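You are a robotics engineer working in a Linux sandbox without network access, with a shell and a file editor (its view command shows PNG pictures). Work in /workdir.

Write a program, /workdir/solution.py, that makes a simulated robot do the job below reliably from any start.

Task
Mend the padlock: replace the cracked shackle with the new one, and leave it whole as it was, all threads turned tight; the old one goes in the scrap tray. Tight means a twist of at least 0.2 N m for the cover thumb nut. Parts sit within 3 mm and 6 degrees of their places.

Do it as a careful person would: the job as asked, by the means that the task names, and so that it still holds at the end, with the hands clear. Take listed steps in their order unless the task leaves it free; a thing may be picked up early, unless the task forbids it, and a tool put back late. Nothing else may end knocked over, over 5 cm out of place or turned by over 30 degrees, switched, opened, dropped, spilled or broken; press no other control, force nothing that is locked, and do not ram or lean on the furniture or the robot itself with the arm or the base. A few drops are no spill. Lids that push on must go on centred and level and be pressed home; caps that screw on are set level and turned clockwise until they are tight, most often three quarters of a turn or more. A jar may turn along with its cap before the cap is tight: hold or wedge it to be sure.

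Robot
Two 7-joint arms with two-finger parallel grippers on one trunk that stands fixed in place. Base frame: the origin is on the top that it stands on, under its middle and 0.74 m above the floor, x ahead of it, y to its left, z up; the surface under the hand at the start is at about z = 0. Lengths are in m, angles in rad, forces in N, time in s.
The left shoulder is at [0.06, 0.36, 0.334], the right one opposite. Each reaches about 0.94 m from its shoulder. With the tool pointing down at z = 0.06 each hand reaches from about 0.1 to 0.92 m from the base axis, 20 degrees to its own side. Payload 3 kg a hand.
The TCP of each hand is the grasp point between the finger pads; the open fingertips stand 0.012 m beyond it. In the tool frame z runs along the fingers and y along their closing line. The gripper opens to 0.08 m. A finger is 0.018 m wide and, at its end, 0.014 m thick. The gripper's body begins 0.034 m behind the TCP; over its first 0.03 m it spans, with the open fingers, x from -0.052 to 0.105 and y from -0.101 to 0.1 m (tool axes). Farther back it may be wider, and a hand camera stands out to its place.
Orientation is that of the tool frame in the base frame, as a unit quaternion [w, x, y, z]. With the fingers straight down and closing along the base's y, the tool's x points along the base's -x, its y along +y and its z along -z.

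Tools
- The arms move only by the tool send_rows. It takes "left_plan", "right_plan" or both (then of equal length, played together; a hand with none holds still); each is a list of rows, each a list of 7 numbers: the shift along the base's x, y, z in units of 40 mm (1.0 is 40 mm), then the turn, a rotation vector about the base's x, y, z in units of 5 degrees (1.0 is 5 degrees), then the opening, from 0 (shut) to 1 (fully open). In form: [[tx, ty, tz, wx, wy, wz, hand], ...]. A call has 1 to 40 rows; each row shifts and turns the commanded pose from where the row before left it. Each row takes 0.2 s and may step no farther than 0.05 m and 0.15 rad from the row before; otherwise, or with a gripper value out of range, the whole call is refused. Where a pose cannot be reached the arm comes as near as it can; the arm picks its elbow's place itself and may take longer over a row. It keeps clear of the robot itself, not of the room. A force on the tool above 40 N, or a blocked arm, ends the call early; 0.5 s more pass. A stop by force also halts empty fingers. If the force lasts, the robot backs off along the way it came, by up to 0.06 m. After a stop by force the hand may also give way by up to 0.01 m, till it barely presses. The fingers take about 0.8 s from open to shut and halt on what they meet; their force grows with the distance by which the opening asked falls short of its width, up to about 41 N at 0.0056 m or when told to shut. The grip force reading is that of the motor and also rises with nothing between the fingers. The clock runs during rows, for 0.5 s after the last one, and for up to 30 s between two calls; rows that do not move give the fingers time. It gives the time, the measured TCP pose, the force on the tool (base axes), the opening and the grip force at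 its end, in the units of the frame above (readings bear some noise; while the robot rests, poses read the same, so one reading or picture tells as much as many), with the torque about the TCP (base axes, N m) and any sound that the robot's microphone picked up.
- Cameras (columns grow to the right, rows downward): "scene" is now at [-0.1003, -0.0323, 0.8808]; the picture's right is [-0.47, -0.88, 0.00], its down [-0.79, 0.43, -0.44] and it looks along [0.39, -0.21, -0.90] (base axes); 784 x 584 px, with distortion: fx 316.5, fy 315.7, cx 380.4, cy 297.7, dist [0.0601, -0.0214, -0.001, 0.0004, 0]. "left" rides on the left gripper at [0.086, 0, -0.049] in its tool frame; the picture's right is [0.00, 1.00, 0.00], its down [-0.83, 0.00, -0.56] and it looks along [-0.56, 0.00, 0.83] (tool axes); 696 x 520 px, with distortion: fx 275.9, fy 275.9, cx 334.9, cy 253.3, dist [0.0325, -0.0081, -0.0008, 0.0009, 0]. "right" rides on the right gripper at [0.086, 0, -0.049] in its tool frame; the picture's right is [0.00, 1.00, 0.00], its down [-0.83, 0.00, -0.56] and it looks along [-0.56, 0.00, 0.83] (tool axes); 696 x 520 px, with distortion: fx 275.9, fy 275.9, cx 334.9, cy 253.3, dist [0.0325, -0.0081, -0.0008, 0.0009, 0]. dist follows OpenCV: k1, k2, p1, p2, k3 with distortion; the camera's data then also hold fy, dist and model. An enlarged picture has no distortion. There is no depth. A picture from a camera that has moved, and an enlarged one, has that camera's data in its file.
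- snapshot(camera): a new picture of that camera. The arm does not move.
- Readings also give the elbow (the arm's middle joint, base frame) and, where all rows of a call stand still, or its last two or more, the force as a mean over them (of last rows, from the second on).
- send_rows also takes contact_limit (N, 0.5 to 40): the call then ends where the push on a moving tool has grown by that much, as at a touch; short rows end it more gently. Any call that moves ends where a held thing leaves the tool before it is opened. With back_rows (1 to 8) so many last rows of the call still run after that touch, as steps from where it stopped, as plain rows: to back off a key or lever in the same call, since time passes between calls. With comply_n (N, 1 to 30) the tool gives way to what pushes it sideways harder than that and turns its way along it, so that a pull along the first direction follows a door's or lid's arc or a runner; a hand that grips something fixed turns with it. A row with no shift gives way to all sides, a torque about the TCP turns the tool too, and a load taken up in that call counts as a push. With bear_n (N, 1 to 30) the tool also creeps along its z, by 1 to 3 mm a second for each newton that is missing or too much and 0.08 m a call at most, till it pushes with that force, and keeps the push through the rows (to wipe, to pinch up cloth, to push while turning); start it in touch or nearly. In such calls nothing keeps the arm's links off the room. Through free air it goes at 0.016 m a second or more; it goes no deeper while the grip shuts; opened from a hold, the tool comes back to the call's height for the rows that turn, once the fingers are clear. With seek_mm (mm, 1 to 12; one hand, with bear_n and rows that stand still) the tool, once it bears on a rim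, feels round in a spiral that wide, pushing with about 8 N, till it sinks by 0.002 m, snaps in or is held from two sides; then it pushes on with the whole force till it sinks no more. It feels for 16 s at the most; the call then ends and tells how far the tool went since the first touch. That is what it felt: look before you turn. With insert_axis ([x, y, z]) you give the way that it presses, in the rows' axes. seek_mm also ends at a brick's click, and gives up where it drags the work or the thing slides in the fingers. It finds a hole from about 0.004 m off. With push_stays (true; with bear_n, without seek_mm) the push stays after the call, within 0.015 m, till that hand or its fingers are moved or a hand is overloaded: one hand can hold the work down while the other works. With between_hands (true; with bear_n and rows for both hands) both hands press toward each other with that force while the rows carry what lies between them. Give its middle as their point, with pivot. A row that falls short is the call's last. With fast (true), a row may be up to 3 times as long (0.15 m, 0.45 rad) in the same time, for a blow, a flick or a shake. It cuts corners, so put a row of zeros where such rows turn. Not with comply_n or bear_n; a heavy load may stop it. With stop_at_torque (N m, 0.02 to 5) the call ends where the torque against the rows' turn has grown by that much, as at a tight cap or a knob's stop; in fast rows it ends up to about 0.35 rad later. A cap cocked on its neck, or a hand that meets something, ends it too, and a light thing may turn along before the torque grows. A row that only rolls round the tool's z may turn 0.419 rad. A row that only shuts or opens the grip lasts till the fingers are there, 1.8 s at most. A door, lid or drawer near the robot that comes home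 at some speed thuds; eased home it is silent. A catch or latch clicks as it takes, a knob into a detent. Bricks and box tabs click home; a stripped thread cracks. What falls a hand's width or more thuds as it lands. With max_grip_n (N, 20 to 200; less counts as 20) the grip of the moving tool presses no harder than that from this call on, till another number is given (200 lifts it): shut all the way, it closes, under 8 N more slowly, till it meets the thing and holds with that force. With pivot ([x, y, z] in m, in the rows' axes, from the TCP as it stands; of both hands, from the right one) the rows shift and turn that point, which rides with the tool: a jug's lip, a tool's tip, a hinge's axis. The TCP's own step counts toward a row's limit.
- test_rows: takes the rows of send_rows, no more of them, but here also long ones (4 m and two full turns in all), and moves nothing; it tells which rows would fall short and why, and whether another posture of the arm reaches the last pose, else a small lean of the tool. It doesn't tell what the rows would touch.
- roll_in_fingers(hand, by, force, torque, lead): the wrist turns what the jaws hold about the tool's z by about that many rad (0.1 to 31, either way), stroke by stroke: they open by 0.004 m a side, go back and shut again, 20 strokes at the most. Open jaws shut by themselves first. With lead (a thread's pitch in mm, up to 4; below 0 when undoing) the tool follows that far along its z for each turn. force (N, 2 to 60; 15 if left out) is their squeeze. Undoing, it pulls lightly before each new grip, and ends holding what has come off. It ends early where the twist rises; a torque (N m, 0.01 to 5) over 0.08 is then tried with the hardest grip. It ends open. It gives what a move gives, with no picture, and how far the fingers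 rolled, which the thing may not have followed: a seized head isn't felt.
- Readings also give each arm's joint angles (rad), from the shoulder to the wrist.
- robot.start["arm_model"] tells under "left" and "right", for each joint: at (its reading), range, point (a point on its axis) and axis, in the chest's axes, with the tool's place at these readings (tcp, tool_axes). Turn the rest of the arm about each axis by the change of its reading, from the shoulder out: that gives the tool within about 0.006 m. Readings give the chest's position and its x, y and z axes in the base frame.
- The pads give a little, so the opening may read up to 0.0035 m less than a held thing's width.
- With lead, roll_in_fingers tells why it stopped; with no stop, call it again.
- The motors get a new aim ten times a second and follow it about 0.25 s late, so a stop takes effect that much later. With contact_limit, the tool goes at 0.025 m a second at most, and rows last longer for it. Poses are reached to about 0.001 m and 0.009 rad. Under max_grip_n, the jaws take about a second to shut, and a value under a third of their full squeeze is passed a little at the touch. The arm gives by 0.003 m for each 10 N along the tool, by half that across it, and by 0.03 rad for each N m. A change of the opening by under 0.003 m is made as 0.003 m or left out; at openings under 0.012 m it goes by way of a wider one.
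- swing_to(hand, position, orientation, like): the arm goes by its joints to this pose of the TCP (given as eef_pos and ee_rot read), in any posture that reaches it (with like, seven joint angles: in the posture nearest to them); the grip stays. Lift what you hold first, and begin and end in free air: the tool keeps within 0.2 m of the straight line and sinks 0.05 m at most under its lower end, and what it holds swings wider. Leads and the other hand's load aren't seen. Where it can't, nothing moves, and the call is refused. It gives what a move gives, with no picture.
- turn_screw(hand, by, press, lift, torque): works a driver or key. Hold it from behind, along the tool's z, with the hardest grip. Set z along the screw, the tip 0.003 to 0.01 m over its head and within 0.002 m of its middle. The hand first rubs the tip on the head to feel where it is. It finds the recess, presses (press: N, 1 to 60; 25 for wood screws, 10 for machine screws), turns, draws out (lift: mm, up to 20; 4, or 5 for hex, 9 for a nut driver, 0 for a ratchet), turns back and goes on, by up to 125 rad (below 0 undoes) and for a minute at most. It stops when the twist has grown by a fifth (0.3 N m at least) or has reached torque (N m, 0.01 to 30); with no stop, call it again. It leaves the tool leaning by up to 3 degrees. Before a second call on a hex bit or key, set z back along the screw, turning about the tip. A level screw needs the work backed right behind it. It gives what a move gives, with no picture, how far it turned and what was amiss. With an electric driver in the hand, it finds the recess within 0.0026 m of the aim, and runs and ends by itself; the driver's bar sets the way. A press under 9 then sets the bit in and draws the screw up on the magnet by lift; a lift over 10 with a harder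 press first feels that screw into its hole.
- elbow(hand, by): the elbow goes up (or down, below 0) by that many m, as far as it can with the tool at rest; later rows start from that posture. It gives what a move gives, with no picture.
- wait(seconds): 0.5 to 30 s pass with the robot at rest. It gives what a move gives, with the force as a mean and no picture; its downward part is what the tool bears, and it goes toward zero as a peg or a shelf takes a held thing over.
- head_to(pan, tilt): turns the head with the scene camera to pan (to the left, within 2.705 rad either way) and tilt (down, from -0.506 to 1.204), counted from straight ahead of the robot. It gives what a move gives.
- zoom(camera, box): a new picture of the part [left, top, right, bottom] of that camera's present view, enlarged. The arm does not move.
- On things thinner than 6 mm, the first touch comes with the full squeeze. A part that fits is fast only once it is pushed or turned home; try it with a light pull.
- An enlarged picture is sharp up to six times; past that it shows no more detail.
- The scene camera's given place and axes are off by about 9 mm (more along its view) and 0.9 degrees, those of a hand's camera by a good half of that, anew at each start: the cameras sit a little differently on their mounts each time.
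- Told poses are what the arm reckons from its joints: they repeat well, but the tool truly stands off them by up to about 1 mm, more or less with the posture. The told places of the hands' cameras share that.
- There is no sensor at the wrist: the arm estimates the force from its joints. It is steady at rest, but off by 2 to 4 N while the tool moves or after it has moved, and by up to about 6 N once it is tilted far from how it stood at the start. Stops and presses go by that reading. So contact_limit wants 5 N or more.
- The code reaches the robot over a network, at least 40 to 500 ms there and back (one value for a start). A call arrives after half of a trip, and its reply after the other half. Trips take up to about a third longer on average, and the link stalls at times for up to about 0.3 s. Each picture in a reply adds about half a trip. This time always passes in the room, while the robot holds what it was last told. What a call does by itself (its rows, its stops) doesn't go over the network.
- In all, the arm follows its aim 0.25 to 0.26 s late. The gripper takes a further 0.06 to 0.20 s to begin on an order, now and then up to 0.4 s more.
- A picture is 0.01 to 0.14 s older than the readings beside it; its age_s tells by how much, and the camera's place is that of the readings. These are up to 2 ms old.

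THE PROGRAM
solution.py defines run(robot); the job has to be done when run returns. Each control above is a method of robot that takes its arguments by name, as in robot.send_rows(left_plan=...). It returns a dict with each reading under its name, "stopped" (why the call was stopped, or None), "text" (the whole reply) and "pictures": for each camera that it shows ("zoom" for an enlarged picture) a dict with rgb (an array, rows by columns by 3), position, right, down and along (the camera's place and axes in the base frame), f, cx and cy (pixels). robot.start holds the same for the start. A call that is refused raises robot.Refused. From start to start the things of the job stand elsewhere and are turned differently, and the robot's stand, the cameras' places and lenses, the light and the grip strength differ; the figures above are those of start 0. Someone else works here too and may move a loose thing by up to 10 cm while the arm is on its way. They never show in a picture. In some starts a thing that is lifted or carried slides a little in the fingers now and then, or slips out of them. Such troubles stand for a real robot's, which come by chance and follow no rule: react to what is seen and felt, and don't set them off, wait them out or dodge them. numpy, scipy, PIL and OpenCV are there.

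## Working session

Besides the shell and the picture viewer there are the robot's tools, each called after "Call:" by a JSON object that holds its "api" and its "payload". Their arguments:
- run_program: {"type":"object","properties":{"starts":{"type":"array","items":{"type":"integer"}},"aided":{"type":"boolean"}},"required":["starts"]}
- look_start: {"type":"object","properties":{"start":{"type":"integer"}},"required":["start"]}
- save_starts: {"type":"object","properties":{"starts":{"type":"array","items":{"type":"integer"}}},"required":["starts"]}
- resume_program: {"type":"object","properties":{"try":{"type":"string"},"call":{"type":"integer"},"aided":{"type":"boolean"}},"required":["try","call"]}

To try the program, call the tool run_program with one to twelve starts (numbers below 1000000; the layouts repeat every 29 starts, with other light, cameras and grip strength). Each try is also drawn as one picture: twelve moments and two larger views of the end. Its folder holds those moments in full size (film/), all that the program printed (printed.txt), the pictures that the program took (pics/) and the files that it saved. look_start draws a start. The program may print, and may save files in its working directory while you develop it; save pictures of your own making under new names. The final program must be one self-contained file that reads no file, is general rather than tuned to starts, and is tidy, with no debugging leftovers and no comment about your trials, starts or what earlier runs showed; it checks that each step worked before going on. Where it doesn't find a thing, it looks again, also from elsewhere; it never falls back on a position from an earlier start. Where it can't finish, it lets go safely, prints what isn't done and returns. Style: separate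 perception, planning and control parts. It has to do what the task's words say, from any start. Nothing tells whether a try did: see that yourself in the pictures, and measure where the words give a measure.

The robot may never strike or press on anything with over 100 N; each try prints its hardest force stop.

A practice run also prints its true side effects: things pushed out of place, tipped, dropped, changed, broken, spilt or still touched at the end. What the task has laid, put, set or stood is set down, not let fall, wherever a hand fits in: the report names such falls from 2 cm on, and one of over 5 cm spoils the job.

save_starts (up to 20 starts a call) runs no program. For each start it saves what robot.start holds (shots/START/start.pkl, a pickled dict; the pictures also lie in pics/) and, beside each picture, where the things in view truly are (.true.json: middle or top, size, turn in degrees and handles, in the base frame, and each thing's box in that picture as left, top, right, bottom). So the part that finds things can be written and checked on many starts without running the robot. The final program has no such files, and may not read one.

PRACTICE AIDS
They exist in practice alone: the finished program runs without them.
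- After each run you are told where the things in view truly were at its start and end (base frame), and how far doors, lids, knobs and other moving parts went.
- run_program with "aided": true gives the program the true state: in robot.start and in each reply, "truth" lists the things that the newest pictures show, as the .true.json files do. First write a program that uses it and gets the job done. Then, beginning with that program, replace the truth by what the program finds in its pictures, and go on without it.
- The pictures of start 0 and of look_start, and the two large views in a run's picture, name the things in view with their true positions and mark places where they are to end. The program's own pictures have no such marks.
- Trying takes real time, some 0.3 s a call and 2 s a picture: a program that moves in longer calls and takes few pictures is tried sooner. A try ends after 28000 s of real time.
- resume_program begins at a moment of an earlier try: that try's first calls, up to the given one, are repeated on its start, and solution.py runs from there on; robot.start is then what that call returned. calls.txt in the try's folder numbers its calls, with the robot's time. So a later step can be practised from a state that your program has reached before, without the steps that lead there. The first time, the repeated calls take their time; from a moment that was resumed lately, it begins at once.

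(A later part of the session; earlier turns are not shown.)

Call:
{"api": "run_program", "payload": {"starts": [2,5,16,19], "aided": true}}

```text
start 2: the program ran to its end; ended at 558 s after 461 calls; force stops 0; side effects: none; picture: runs/018_start2/film.png
truly, at the start (base frame, m): new shackle middle [0.099, 0.173, 0.016], turned -141.0 degrees; padlock cover middle [0.158, -0.03, 0.031], turned -90.0 degrees; cover thumb nut middle [0.147, -0.03, 0.042], turned -90.0 degrees; cracked shackle middle [0.183, -0.03, 0.021], turned -90.0 degrees; mend scrap top [0.178, -0.202, 0.015], turned -90.0 degrees; padlock leaflet middle [0.456, -0.031, 0.133], turned -85.0 degrees
truly, at the end (base frame, m): new shackle middle [0.184, -0.03, 0.021], turned -90.0 degrees; padlock cover middle [0.159, -0.03, 0.031], turned -92.0 degrees; cover thumb nut middle [0.148, -0.03, 0.041], turned -172.0 degrees; cracked shackle middle [0.179, -0.203, 0.02], turned 180.0 degrees; mend scrap top [0.179, -0.202, 0.015], turned -90.0 degrees
371 Trying again: the thumb nut is no longer where it was.
376 Trying again: the thumb nut is no longer where it was.
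381 Trying again: the thumb nut is no longer where it was.
386 Trying again: the thumb nut is no longer where it was.
551 The thumb nut is down and bore 0.48 N m.
558 The padlock is mended.

start 5: the program ran to its end; ended at 594 s after 457 calls; force stops 0; side effects: none; picture: runs/018_start5/film.png
truly, at the start (base frame, m): new shackle middle [0.19, 0.12, 0.024], turned -46.0 degrees; padlock cover middle [0.158, -0.03, 0.031], turned -90.0 degrees; cover thumb nut middle [0.147, -0.03, 0.042], turned -90.0 degrees; cracked shackle middle [0.183, -0.03, 0.021], turned -90.0 degrees; mend scrap top [0.178, -0.202, 0.015], turned -90.0 degrees; padlock leaflet middle [0.445, 0.052, 0.133], turned -92.0 degrees
truly, at the end (base frame, m): new shackle middle [0.184, -0.03, 0.021], turned -90.0 degrees; padlock cover middle [0.159, -0.03, 0.031], turned -92.0 degrees; cover thumb nut middle [0.148, -0.03, 0.041], turned -165.0 degrees; cracked shackle middle [0.18, -0.203, 0.02], turned -180.0 degrees; mend scrap top [0.179, -0.202, 0.015], turned -90.0 degrees
231 Trying again: the cover slipped out of the fingers.
338 Trying again: the new shackle is no longer where it was.
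587 The thumb nut is down and bore 0.54 N m.
594 The padlock is mended.

start 16: the program ran to its end; ended at 493 s after 449 calls; force stops 0; side effects: none; picture: runs/018_start16/film.png
truly, at the start (base frame, m): new shackle middle [0.26, 0.125, 0.016], turned 1.0 degrees; padlock cover middle [0.158, -0.03, 0.031], turned -90.0 degrees; cover thumb nut middle [0.147, -0.03, 0.042], turned -90.0 degrees; cracked shackle middle [0.183, -0.03, 0.021], turned -90.0 degrees; mend scrap top [0.178, -0.202, 0.015], turned -90.0 degrees; padlock leaflet middle [0.442, 0.095, 0.133], turned -99.0 degrees
truly, at the end (base frame, m): new shackle middle [0.182, -0.03, 0.021], turned -90.0 degrees; padlock cover middle [0.243, 0.054, 0.015], turned -30.0 degrees; cover thumb nut middle [0.154, 0.059, 0.018], turned -82.0 degrees; cracked shackle middle [0.178, -0.202, 0.02], turned -180.0 degrees; mend scrap top [0.178, -0.202, 0.015], turned -90.0 degrees; padlock repair board middle [0.18, -0.03, 0.01], turned -90.0 degrees; padlock case middle [0.158, -0.029, 0.028], turned -90.0 degrees; padlock leaflet middle [0.442, 0.095, 0.133], turned -99.0 degrees; scrap tray middle [0.178, -0.202, 0.023], turned -90.0 degrees
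491 Stopping: the cover did not get to its place.
492 Not done: put the cover on; screw the thumb nut on tight; take the hands away.

start 19: the program ran to its end; ended at 506 s after 483 calls; force stops 1, the hardest at 40 N; side effects: none; picture: runs/018_start19/film.png
truly, at the start (base frame, m): new shackle middle [0.156, 0.129, 0.025], turned -108.0 degrees; padlock cover middle [0.158, -0.03, 0.031], turned -90.0 degrees; cover thumb nut middle [0.147, -0.03, 0.042], turned -90.0 degrees; cracked shackle middle [0.183, -0.03, 0.021], turned -90.0 degrees; mend scrap top [0.178, -0.202, 0.015], turned -90.0 degrees; padlock leaflet middle [0.415, -0.143, 0.133], turned -95.0 degrees
truly, at the end (base frame, m): new shackle middle [0.183, -0.03, 0.021], turned -91.0 degrees; padlock cover middle [0.255, 0.09, 0.015], turned -30.0 degrees; cover thumb nut middle [0.2, 0.054, 0.018], turned -65.0 degrees; cracked shackle middle [0.178, -0.203, 0.02], turned 180.0 degrees; mend scrap top [0.178, -0.202, 0.015], turned -90.0 degrees; padlock repair board middle [0.18, -0.03, 0.01], turned -90.0 degrees; padlock case middle [0.158, -0.03, 0.028], turned -91.0 degrees; padlock leaflet middle [0.415, -0.143, 0.133], turned -95.0 degrees; scrap tray middle [0.178, -0.202, 0.023], turned -90.0 degrees
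504 Stopping: the cover did not get to its place.
506 Not done: put the cover on; screw the thumb nut on tight; take the hands away.
```

```bash
cd /workdir && grep -v "^ *[0-9.]*    [.#]" runs/018_start16/log.txt | cut -c1-190 | head -150
```

```text
   8.5       TRUTH new shackle [0.26, 0.125, 0.016] 1.0 0
   8.5       TRUTH padlock cover [0.158, -0.03, 0.031] -90.0 0
   8.5       TRUTH cover thumb nut [0.147, -0.03, 0.042] -90.0 0
   8.5       TRUTH cracked shackle [0.183, -0.03, 0.021] -90.0 0
   8.5       TRUTH mend scrap None -90.0 None
   8.5 search_part new shackle ['0.89 (273.0 139.0 20.0) yaw 90.0', '0.67 (272.0 94.0 20.0) yaw -90.0', '0.59 (273.0 126.0 20.0) yaw 90.0', '0.55 (274.0 106.0 20.0) yaw -90.0']
   8.5 search_part new shackle ['0.53 (363.0 -10.0 20.0) yaw 80.0', '0.46 (316.0 -47.0 20.0) yaw -95.0', '0.45 (356.0 -47.0 20.0) yaw -105.0', '0.44 (361.0 -22.0 20.0) yaw 80.0']
  17.1       TRUTH padlock case [0.158, -0.03, 0.028] -90.0 0
  17.1       TRUTH scrap tray [0.178, -0.202, 0.023] -90.0 0
  24.1 search_part thumb nut ['0.96 (151.0 -32.0 48.0) yaw 0.0']
  24.1 search_part thumb nut ['0.85 (149.0 -25.0 48.0) yaw 0.0']
  24.1 search_part thumb nut ['0.93 (146.0 -29.0 48.0) yaw 0.0']
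  24.1 calibrate [  1.2  -3.7 -12.3] [0.11 0.16 0.37] case (157.3 -30.2 27.0) yaw -0.2 tilt 0.0
  33.9 search_part thumb nut ['0.85 (148.3 -30.2 48.0) yaw 0.0']
  33.9 search_part thumb nut ['0.99 (146.3 -32.2 48.0) yaw 0.0']
  33.9 search_part thumb nut ['0.93 (146.3 -32.2 48.0) yaw 0.0']
  33.9 search_part thumb nut ['0.81 (143.3 -29.2 48.0) yaw 0.0']
  33.9 calibrate [0.1 1.1 0.4] [ 0.41 -0.09 -0.59] case (157.3 -30.4 27.0) yaw 0.3 tilt 0.0
  36.6 fit_leaning new shackle 1 views (259.1 140.7 17.1) yaw 90.1 tilt 1.6 sup 0.66
  36.6 recognise new shackle -> (259.7 140.7 16.0) yaw 90.2 tilt 0.0 sup 0.64 flat spot 0.045
  36.6 locate === new shackle (259.7 140.7 16.0) yaw 90.2 tilt 0.0 sup 0.64 flat
  59.1 search_part thumb nut ['0.78 (146.3 -31.4 48.0) yaw 0.0']
  59.1 search_part thumb nut ['0.98 (145.3 -28.4 48.0) yaw 0.0']
  59.1 search_part thumb nut ['0.87 (145.3 -28.4 48.0) yaw 0.0']
  59.1 calibrate [ 0.7 -0.7  8.7] [0.38 0.41 0.24] case (158.3 -29.3 27.0) yaw 0.1 tilt 0.0
  68.9 search_part thumb nut ['0.80 (147.3 -30.3 48.0) yaw 0.0']
  68.9 search_part thumb nut ['0.99 (148.3 -27.3 48.0) yaw 0.0']
  68.9 search_part thumb nut ['0.99 (147.3 -27.3 48.0) yaw 0.0']
  68.9 search_part thumb nut ['0.80 (146.3 -27.3 48.0) yaw 0.0']
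  68.9 calibrate [-0.5  0.5  0.7] [0.23 0.21 0.17] case (158.6 -29.2 27.0) yaw 0.0 tilt 0.0
  77.2 measure_lock True (158.6 -29.2 27.0) yaw 0.0 tilt 0.0
  77.2 gauge_nut (147.6 -29.2 48.2) yaw 0.0 tilt 0.0 sup 1.00
  77.2 locate === thumb nut (147.6 -29.2 48.2) yaw 0.0 tilt 0.0 sup 1.00
  83.2 sink True goal (147.6 -29.2 50.7) yaw 95.7 off [ 0.8 -0.3 -0. ]
 165.9       TRUTH padlock cover [0.159, -0.029, 0.031] -90.0 0
 165.9       TRUTH cover thumb nut [0.148, -0.03, 0.047] 13.0 0
 165.9       TRUTH padlock case [0.159, -0.029, 0.028] -90.0 0
 171.6 measure_lock False (158.6 -29.2 27.0) yaw 0.0 tilt 0.0
 171.6 gauge_nut (148.3 -29.3 54.1) yaw -46.3 tilt 0.3 sup 0.99
 171.6 locate === thumb nut (148.3 -29.3 54.1) yaw -46.3 tilt 0.3 sup 0.99
 179.5 sink True goal (148.3 -29.3 56.5) yaw 95.8 off [ 0.1 -0.2  0.1]
 183.8       TRUTH padlock cover [0.159, -0.03, 0.031] -90.0 0
 183.8       TRUTH cover thumb nut [0.148, -0.03, 0.048] -83.0 0
 183.8       TRUTH padlock case [0.159, -0.03, 0.028] -90.0 0
 183.8 fit_leaning thumb nut 1 views (147.7 -29.0 55.7) yaw -0.9 tilt 0.1 sup 0.77
 183.8 see_load IN HAND (-0.2 0.3 -1.8) yaw 0.0 tilt 0.4 sup 0.77 | held (0.0 0.0 -2.5) yaw 0.0 tilt 0.0
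 185.7       TRUTH cover thumb nut [0.148, -0.03, 0.057] -83.0 1
 185.7 fit_leaning thumb nut 1 views (147.9 -29.0 63.8) yaw -1.1 tilt 0.7 sup 0.79
 185.7 see_load IN HAND (0.2 0.3 -1.9) yaw 0.0 tilt 0.5 sup 0.79 | held (0.0 0.0 -2.5) yaw 0.0 tilt 0.0
 185.7 plan_places 114 ['(153.9 60.0 24.0) yaw 0.0', '(207.2 48.1 24.0) yaw 0.0', '(242.8 -76.7 24.0) yaw 0.0']
 189.0       TRUTH cover thumb nut [0.154, 0.06, 0.032] -81.0 0
 189.0 fit_leaning thumb nut 1 views (154.2 60.1 39.0) yaw 0.3 tilt 0.4 sup 0.73
 189.0 see_load IN HAND (0.0 -0.0 -1.6) yaw 0.0 tilt 0.3 sup 0.73 | held (0.0 0.0 -2.5) yaw 0.0 tilt 0.0
 191.7 sink True goal (153.9 60.0 23.5) yaw 0.0 off [-0.  -0.8  3. ]
 195.4       TRUTH cover thumb nut [0.154, 0.059, 0.018] -82.0 0
 195.4 fit_leaning thumb nut 1 views (153.3 59.8 26.4) yaw -0.1 tilt 1.1 sup 0.84
 195.4 recognise thumb nut -> (154.5 59.6 24.0) yaw -0.1 tilt 0.0 sup 0.67 flat 
 195.4 locate === thumb nut (154.5 59.6 24.0) yaw -0.1 tilt 0.0 sup 0.67 flat
 197.2 fit_leaning cover 1 views (159.6 -28.8 34.5) yaw 0.2 tilt 0.9 sup 0.96
 197.2 recognise cover -> (159.3 -28.9 35.0) yaw 0.5 tilt 0.0 sup 0.95 flat 
 197.2 locate === cover (159.3 -28.9 35.0) yaw 0.5 tilt 0.0 sup 0.95 flat
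 197.2 plan_grips cover ['[0. 0. 0.] w56 0.00 (159.3 -28.9 41.0) yaw -89.5', '[ 0. 12.  0.] w56 1.00 (159.2 -16.9 41.0) yaw -89.5', '[  0. -12.   0.] w56 1.00 (159.4 -40.9 41.0) yaw -89.5']
 200.7 fit_leaning cover 2 views (159.4 -28.9 34.9) yaw 0.3 tilt 0.4 sup 0.95
 200.7 recognise cover -> (159.4 -28.9 35.0) yaw 0.3 tilt 0.0 sup 0.95 flat 
 206.4 sink True goal (159.4 -28.9 41.0) yaw -89.7 off [-0.2 -0.3  1. ]
 208.3       TRUTH padlock cover [0.159, -0.029, 0.031] -90.0 0
 208.3 fit_leaning cover 1 views (159.4 -29.4 35.2) yaw 0.2 tilt 0.2 sup 0.95
 208.3 see_load IN HAND (0.2 -0.1 -6.7) yaw 90.0 tilt 0.3 sup 0.95 | held (-0.3 0.0 -6.9) yaw 90.0 tilt 0.0
 210.0       TRUTH padlock cover [0.159, -0.029, 0.038] -90.0 0
 210.0       TRUTH padlock case [0.159, -0.029, 0.028] -90.0 0
 210.0 fit_leaning cover 1 views (159.5 -28.5 41.9) yaw 0.3 tilt 0.2 sup 0.94
 210.0 see_load IN HAND (0.0 -0.2 -6.6) yaw 90.1 tilt 0.3 sup 0.94 | held (-0.3 0.0 -6.9) yaw 90.0 tilt 0.0
 210.0 plan_places 14 ['(254.7 -94.6 19.0) yaw 120.0', '(112.4 178.9 19.0) yaw 0.0', '(112.4 178.9 19.0) yaw -180.0']
 217.2       TRUTH padlock cover [0.255, -0.096, 0.03] 30.0 0
 217.2 fit_leaning cover 1 views (255.6 -94.6 33.8) yaw 120.2 tilt 0.4 sup 0.95
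 217.2 see_load IN HAND (1.1 0.1 -7.1) yaw 90.0 tilt 0.0 sup 0.95 | held (-0.3 0.0 -6.9) yaw 90.0 tilt 0.0
 222.2 sink True goal (254.2 -95.1 23.6) yaw 30.1 off [0.1 0.1 2.2]
 226.4       TRUTH padlock cover [0.254, -0.096, 0.015] 30.0 0
 226.4 fit_leaning cover 1 views (254.5 -94.7 18.6) yaw 120.3 tilt 0.3 sup 0.95
 226.4 recognise cover -> (254.5 -94.7 19.0) yaw 120.4 tilt 0.0 sup 0.95 flat 
 226.4 locate === cover (254.5 -94.7 19.0) yaw 120.4 tilt 0.0 sup 0.95 flat
 228.5 measure_lock True (158.8 -28.3 27.0) yaw -0.0 tilt 0.0
 228.5 fit_leaning cracked shackle 1 views (199.3 -28.6 22.8) yaw -1.1 tilt 4.6 sup 0.81
 228.5 recognise cracked shackle -> (199.7 -28.7 21.0) yaw -0.2 tilt 0.0 sup 0.60 flat spot 0.259
 228.5 locate === cracked shackle (199.7 -28.7 21.0) yaw -0.2 tilt 0.0 sup 0.60 flat
 228.5 plan_grips cracked shackle ['[-1.  0.  0.] w54 0.00 (198.7 -28.7 29.5) yaw -0.2', '[-1.  0.  0.] w54 0.40 (198.7 -28.7 29.5) yaw 179.8', '[14. 17.  0.] w10 2.65 (213.9 -11.9 31.0) yaw
 230.0 measure_lock True (159.1 -28.4 27.0) yaw 0.1 tilt 0.0
 235.5 sink True goal (199.3 -28.4 29.5) yaw 0.1 off [0.2 0.1 0.1]
 237.2       TRUTH cracked shackle [0.183, -0.029, 0.021] -90.0 0
 237.2 fit_leaning cracked shackle 1 views (205.1 -27.4 21.4) yaw 2.9 tilt 8.4 sup 0.73
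 237.2 see_load IN HAND (5.7 0.8 -8.1) yaw 2.8 tilt 8.1 sup 0.73 | held (0.8 0.0 -8.6) yaw 0.0 tilt 0.0
 249.2 sink True goal (178.6 -217.3 25.6) yaw -90.0 off [-0.4 -0.7  2.9]
 251.4    ? 187 left hand would fall short: row 2 (row 2: the arm would meet the other arm; short by 0.019 m and 0.0 rad; no clear posture reaches the last pose from 
 251.4    ? 188 left hand would fall short: row 2 (row 2: the arm would meet the other arm; short by 0.019 m and 0.0 rad; no clear posture reaches the last pose from 
 251.4    ? 189 left hand would fall short: row 2 (row 2: the arm would meet the other arm; short by 0.019 m and 0.0 rad; no clear posture reaches the last pose from 
 251.4    ? 190 left hand would fall short: row 7 (row 7: the arm would meet the other arm; short by 0.021 m and 0.0 rad; no clear posture reaches the last pose from 
 251.4    ? 191 left hand would fall short: row 2 (row 2: the arm would meet the other arm; short by 0.022 m and 0.349 rad; no clear posture reaches the last pose fro
 251.4    ? 192 left hand would fall short: row 2, 3 (row 2: the arm would meet the robot's body; short by 0.0 m and 0.279 rad; no clear posture reaches the last pose
 251.4    ? 193 left hand would fall short: row 3 (row 3: the arm would meet the robot's body; short by 0.0 m and 0.454 rad; no clear posture reaches the last pose fr
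 251.4    ? 194 left hand would fall short: row 8 (row 8: the arm would meet the robot's body; short by 0.029 m and 0.0 rad; no clear posture reaches the last pose fr
 251.4    ? 195 left hand would fall short: row 2 (row 2: the arm would meet the robot's body; short by 0.007 m and 0.122 rad; no clear posture reaches the last pose 
 251.4    ? 196 left hand would fall short: row 3 (row 3: the arm would meet the other arm; short by 0.015 m and 0.0 rad; no clear posture reaches the last pose from 
 251.4    ? 197 left hand would fall short: row 2, 3 (row 2: the arm would meet the other arm; short by 0.021 m and 0.0 rad; no clear posture reaches the last pose fr
 251.4    ? 198 left hand would fall short: row 8 (row 8: the arm would meet the other arm; short by 0.015 m and 0.0 rad; no clear posture reaches the last pose from 
 251.4    ? 199 left hand would fall short: row 2, 3 (row 2: the arm would meet the robot's body; short by 0.01 m and 0.262 rad; another posture of the arm reaches th
 251.4    ? 200 left hand would fall short: row 2, 3, 4 (row 2: the arm would meet the robot's body; short by 0.0 m and 0.279 rad; another posture of the arm reaches 
 255.5       TRUTH cracked shackle [0.178, -0.202, 0.02] -180.0 0
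 255.5 fit_leaning cracked shackle 1 views (178.2 -218.1 21.0) yaw -90.0 tilt 1.8 sup 0.81
 255.5 recognise cracked shackle -> (178.4 -217.9 20.0) yaw -90.1 tilt 0.0 sup 0.81 flat spot 0.263
 255.5 locate === cracked shackle (178.4 -217.9 20.0) yaw -90.1 tilt 0.0 sup 0.81 flat
 271.8 fit_leaning new shackle 1 views (259.3 140.6 17.0) yaw 91.0 tilt 3.2 sup 0.92
 271.8 recognise new shackle -> (259.3 140.6 17.0) yaw 91.0 tilt 3.2 sup 0.92 spot 0.033
 271.8 locate === new shackle (259.3 140.6 17.0) yaw 91.0 tilt 3.2 sup 0.92
 271.8 plan_grips new shackle ['[-13.  22.   0.] w10 2.00 (237.5 127.3 24.3) yaw 91.0', '[-32.  22.   0.] w10 2.00 (237.9 108.3 24.3) yaw 91.0', '[22.  0.  0.] w10 2.50 (258.9 162.6 25.5) ya
 273.4 fit_leaning new shackle 2 views (259.5 140.3 17.2) yaw 90.5 tilt 0.6 sup 0.87
 273.4 recognise new shackle -> (259.5 140.7 16.0) yaw 90.6 tilt 0.0 sup 0.81 flat spot 0.030
 278.9 sink True goal (237.7 127.4 24.5) yaw 90.6 off [ 0.7 -0.2 -0.3]
 280.1       TRUTH new shackle [0.259, 0.125, 0.016] 0.0 0
 280.1 fit_leaning new shackle 1 views (258.5 140.0 17.2) yaw 90.5 tilt 0.5 sup 0.54
 280.1 see_load IN HAND (12.6 -20.4 -6.9) yaw -0.2 tilt 0.6 sup 0.54 | held (13.2 -22.0 -8.2) yaw 0.0 tilt 0.0
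 282.0       TRUTH new shackle [0.259, 0.125, 0.024] 0.0 1
 282.0 fit_leaning new shackle 1 views (258.3 139.9 25.5) yaw 90.4 tilt 0.9 sup 0.46
 282.0 see_load IN HAND (12.5 -20.4 -6.8) yaw -0.2 tilt 0.5 sup 0.46 | held (13.2 -22.0 -8.2) yaw 0.0 tilt 0.0
 282.0 fit_in False
 282.0 fit_leaning new shackle 1 views (258.3 139.9 25.4) yaw 90.4 tilt 0.9 sup 0.47
 282.0 see_load IN HAND (12.5 -20.4 -6.9) yaw -0.3 tilt 0.5 sup 0.47 | held (13.2 -22.0 -8.2) yaw 0.0 tilt 0.0
 282.0 plan_places 41 ['(197.6 130.8 24.0) yaw 0.0', '(163.6 130.8 24.0) yaw -180.0', '(248.7 94.9 16.0) yaw 90.0']
 287.7       TRUTH new shackle [0.182, 0.13, 0.037] -90.0 0
 287.7 fit_leaning new shackle 1 views (197.1 129.7 39.0) yaw 0.0 tilt 0.7 sup 0.57
 287.7 see_load IN HAND (12.8 -22.6 -6.4) yaw -0.2 tilt 0.9 sup 0.57 | held (13.2 -22.0 -8.2) yaw 0.0 tilt 0.0
 292.9 sink True goal (184.2 155.1 29.0) yaw 0.0 off [ 0.4 -0.3  3.4]
 296.9       TRUTH new shackle [0.182, 0.132, 0.024] -90.0 0
 296.9 fit_leaning new shackle 1 views (197.7 131.6 25.0) yaw -0.3 tilt 1.1 sup 0.96
 296.9 recognise new shackle -> (197.7 131.5 24.0) yaw -0.3 tilt 0.0 sup 0.86 flat spot 0.023
 296.9 locate === new shackle (197.7 131.5 24.0) yaw -0.3 tilt 0.0 sup 0.86 flat
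 296.9 plan_grips new shackle ['[-1.  0.  0.] w54 0.00 (196.7 131.5 32.5) yaw -0.3', '[-1.  0.  0.] w54 0.40 (196.7 131.5 32.5) yaw 179.7', '[-13.   0.   0.] w54 1.00 (184.7 131.6 32.5) yaw 
 298.1 fit_leaning new shackle 2 views (197.6 131.7 25.2) yaw -0.3 tilt 0.8 sup 0.96
 298.1 recognise new shackle -> (198.9 131.5 24.0) yaw -0.4 tilt 0.0 sup 0.94 flat spot 0.037
 302.0 sink True goal (197.9 131.5 32.5) yaw -0.4 off [0.  0.9 0.7]
 303.7 fit_leaning new shackle 1 views (197.4 131.6 25.4) yaw -0.2 tilt 0.4 sup 0.77
 303.7 see_load IN HAND (-0.6 -0.6 -7.8) yaw -0.1 tilt 0.6 sup 0.77 | held (0.9 0.0 -9.2) yaw 0.0 tilt 0.0
 305.6       TRUTH new shackle [0.182, 0.132, 0.033] -90.0 0
 305.6 fit_leaning new shackle 1 views (197.3 131.4 33.7) yaw -0.4 tilt 0.9 sup 0.70
 305.6 see_load IN HAND (-0.7 -0.3 -7.4) yaw -0.3 tilt 0.6 sup 0.70 | held (0.9 0.0 -9.2) yaw 0.0 tilt 0.0
 309.0       TRUTH new shackle [0.204, -0.028, 0.045] -90.0 0
 309.0 measure_lock True (157.7 -29.7 27.0) yaw 0.2 tilt 0.0
 310.4       TRUTH new shackle [0.183, -0.031, 0.038] -90.0 0
 310.4 fit_leaning new shackle 1 views (198.1 -30.7 39.4) yaw -0.2 tilt 0.4 sup 0.73
 310.4 see_load IN HAND (-1.4 -0.4 -7.6) yaw -0.5 tilt 0.7 sup 0.73 | held (0.9 0.0 -9.2) yaw 0.0 tilt 0.0
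 316.5 sink True goal (199.5 -29.5 28.2) yaw 0.2 off [0.2 1.  2. ]
```

```bash
cd /workdir; ls; ls runs | tail -20; wc -l src/*.py
```

```text
build.py
camutil.py
dev.py
devtail.py
lib0.py
m.png
m2.png
m_scene.png
mont.py
pics
runs
shots
showlog.sh
solution.py
src
start0
tab.py
007_start1
008_start1
009_start1
010_start1
011_start16
011_start17
011_start19
011_start2
011_start21
011_start26
012_start1
013_start1
014_start1
015_start1
016_start1
017_start1
018_start16
018_start19
018_start2
018_start5
   21 src/00_head.py
   61 src/10_geometry.py
  605 src/20_perception.py
  134 src/30_finding.py
  356 src/40_planning.py
  167 src/50_control.py
  574 src/60_job.py
 1918 total
```

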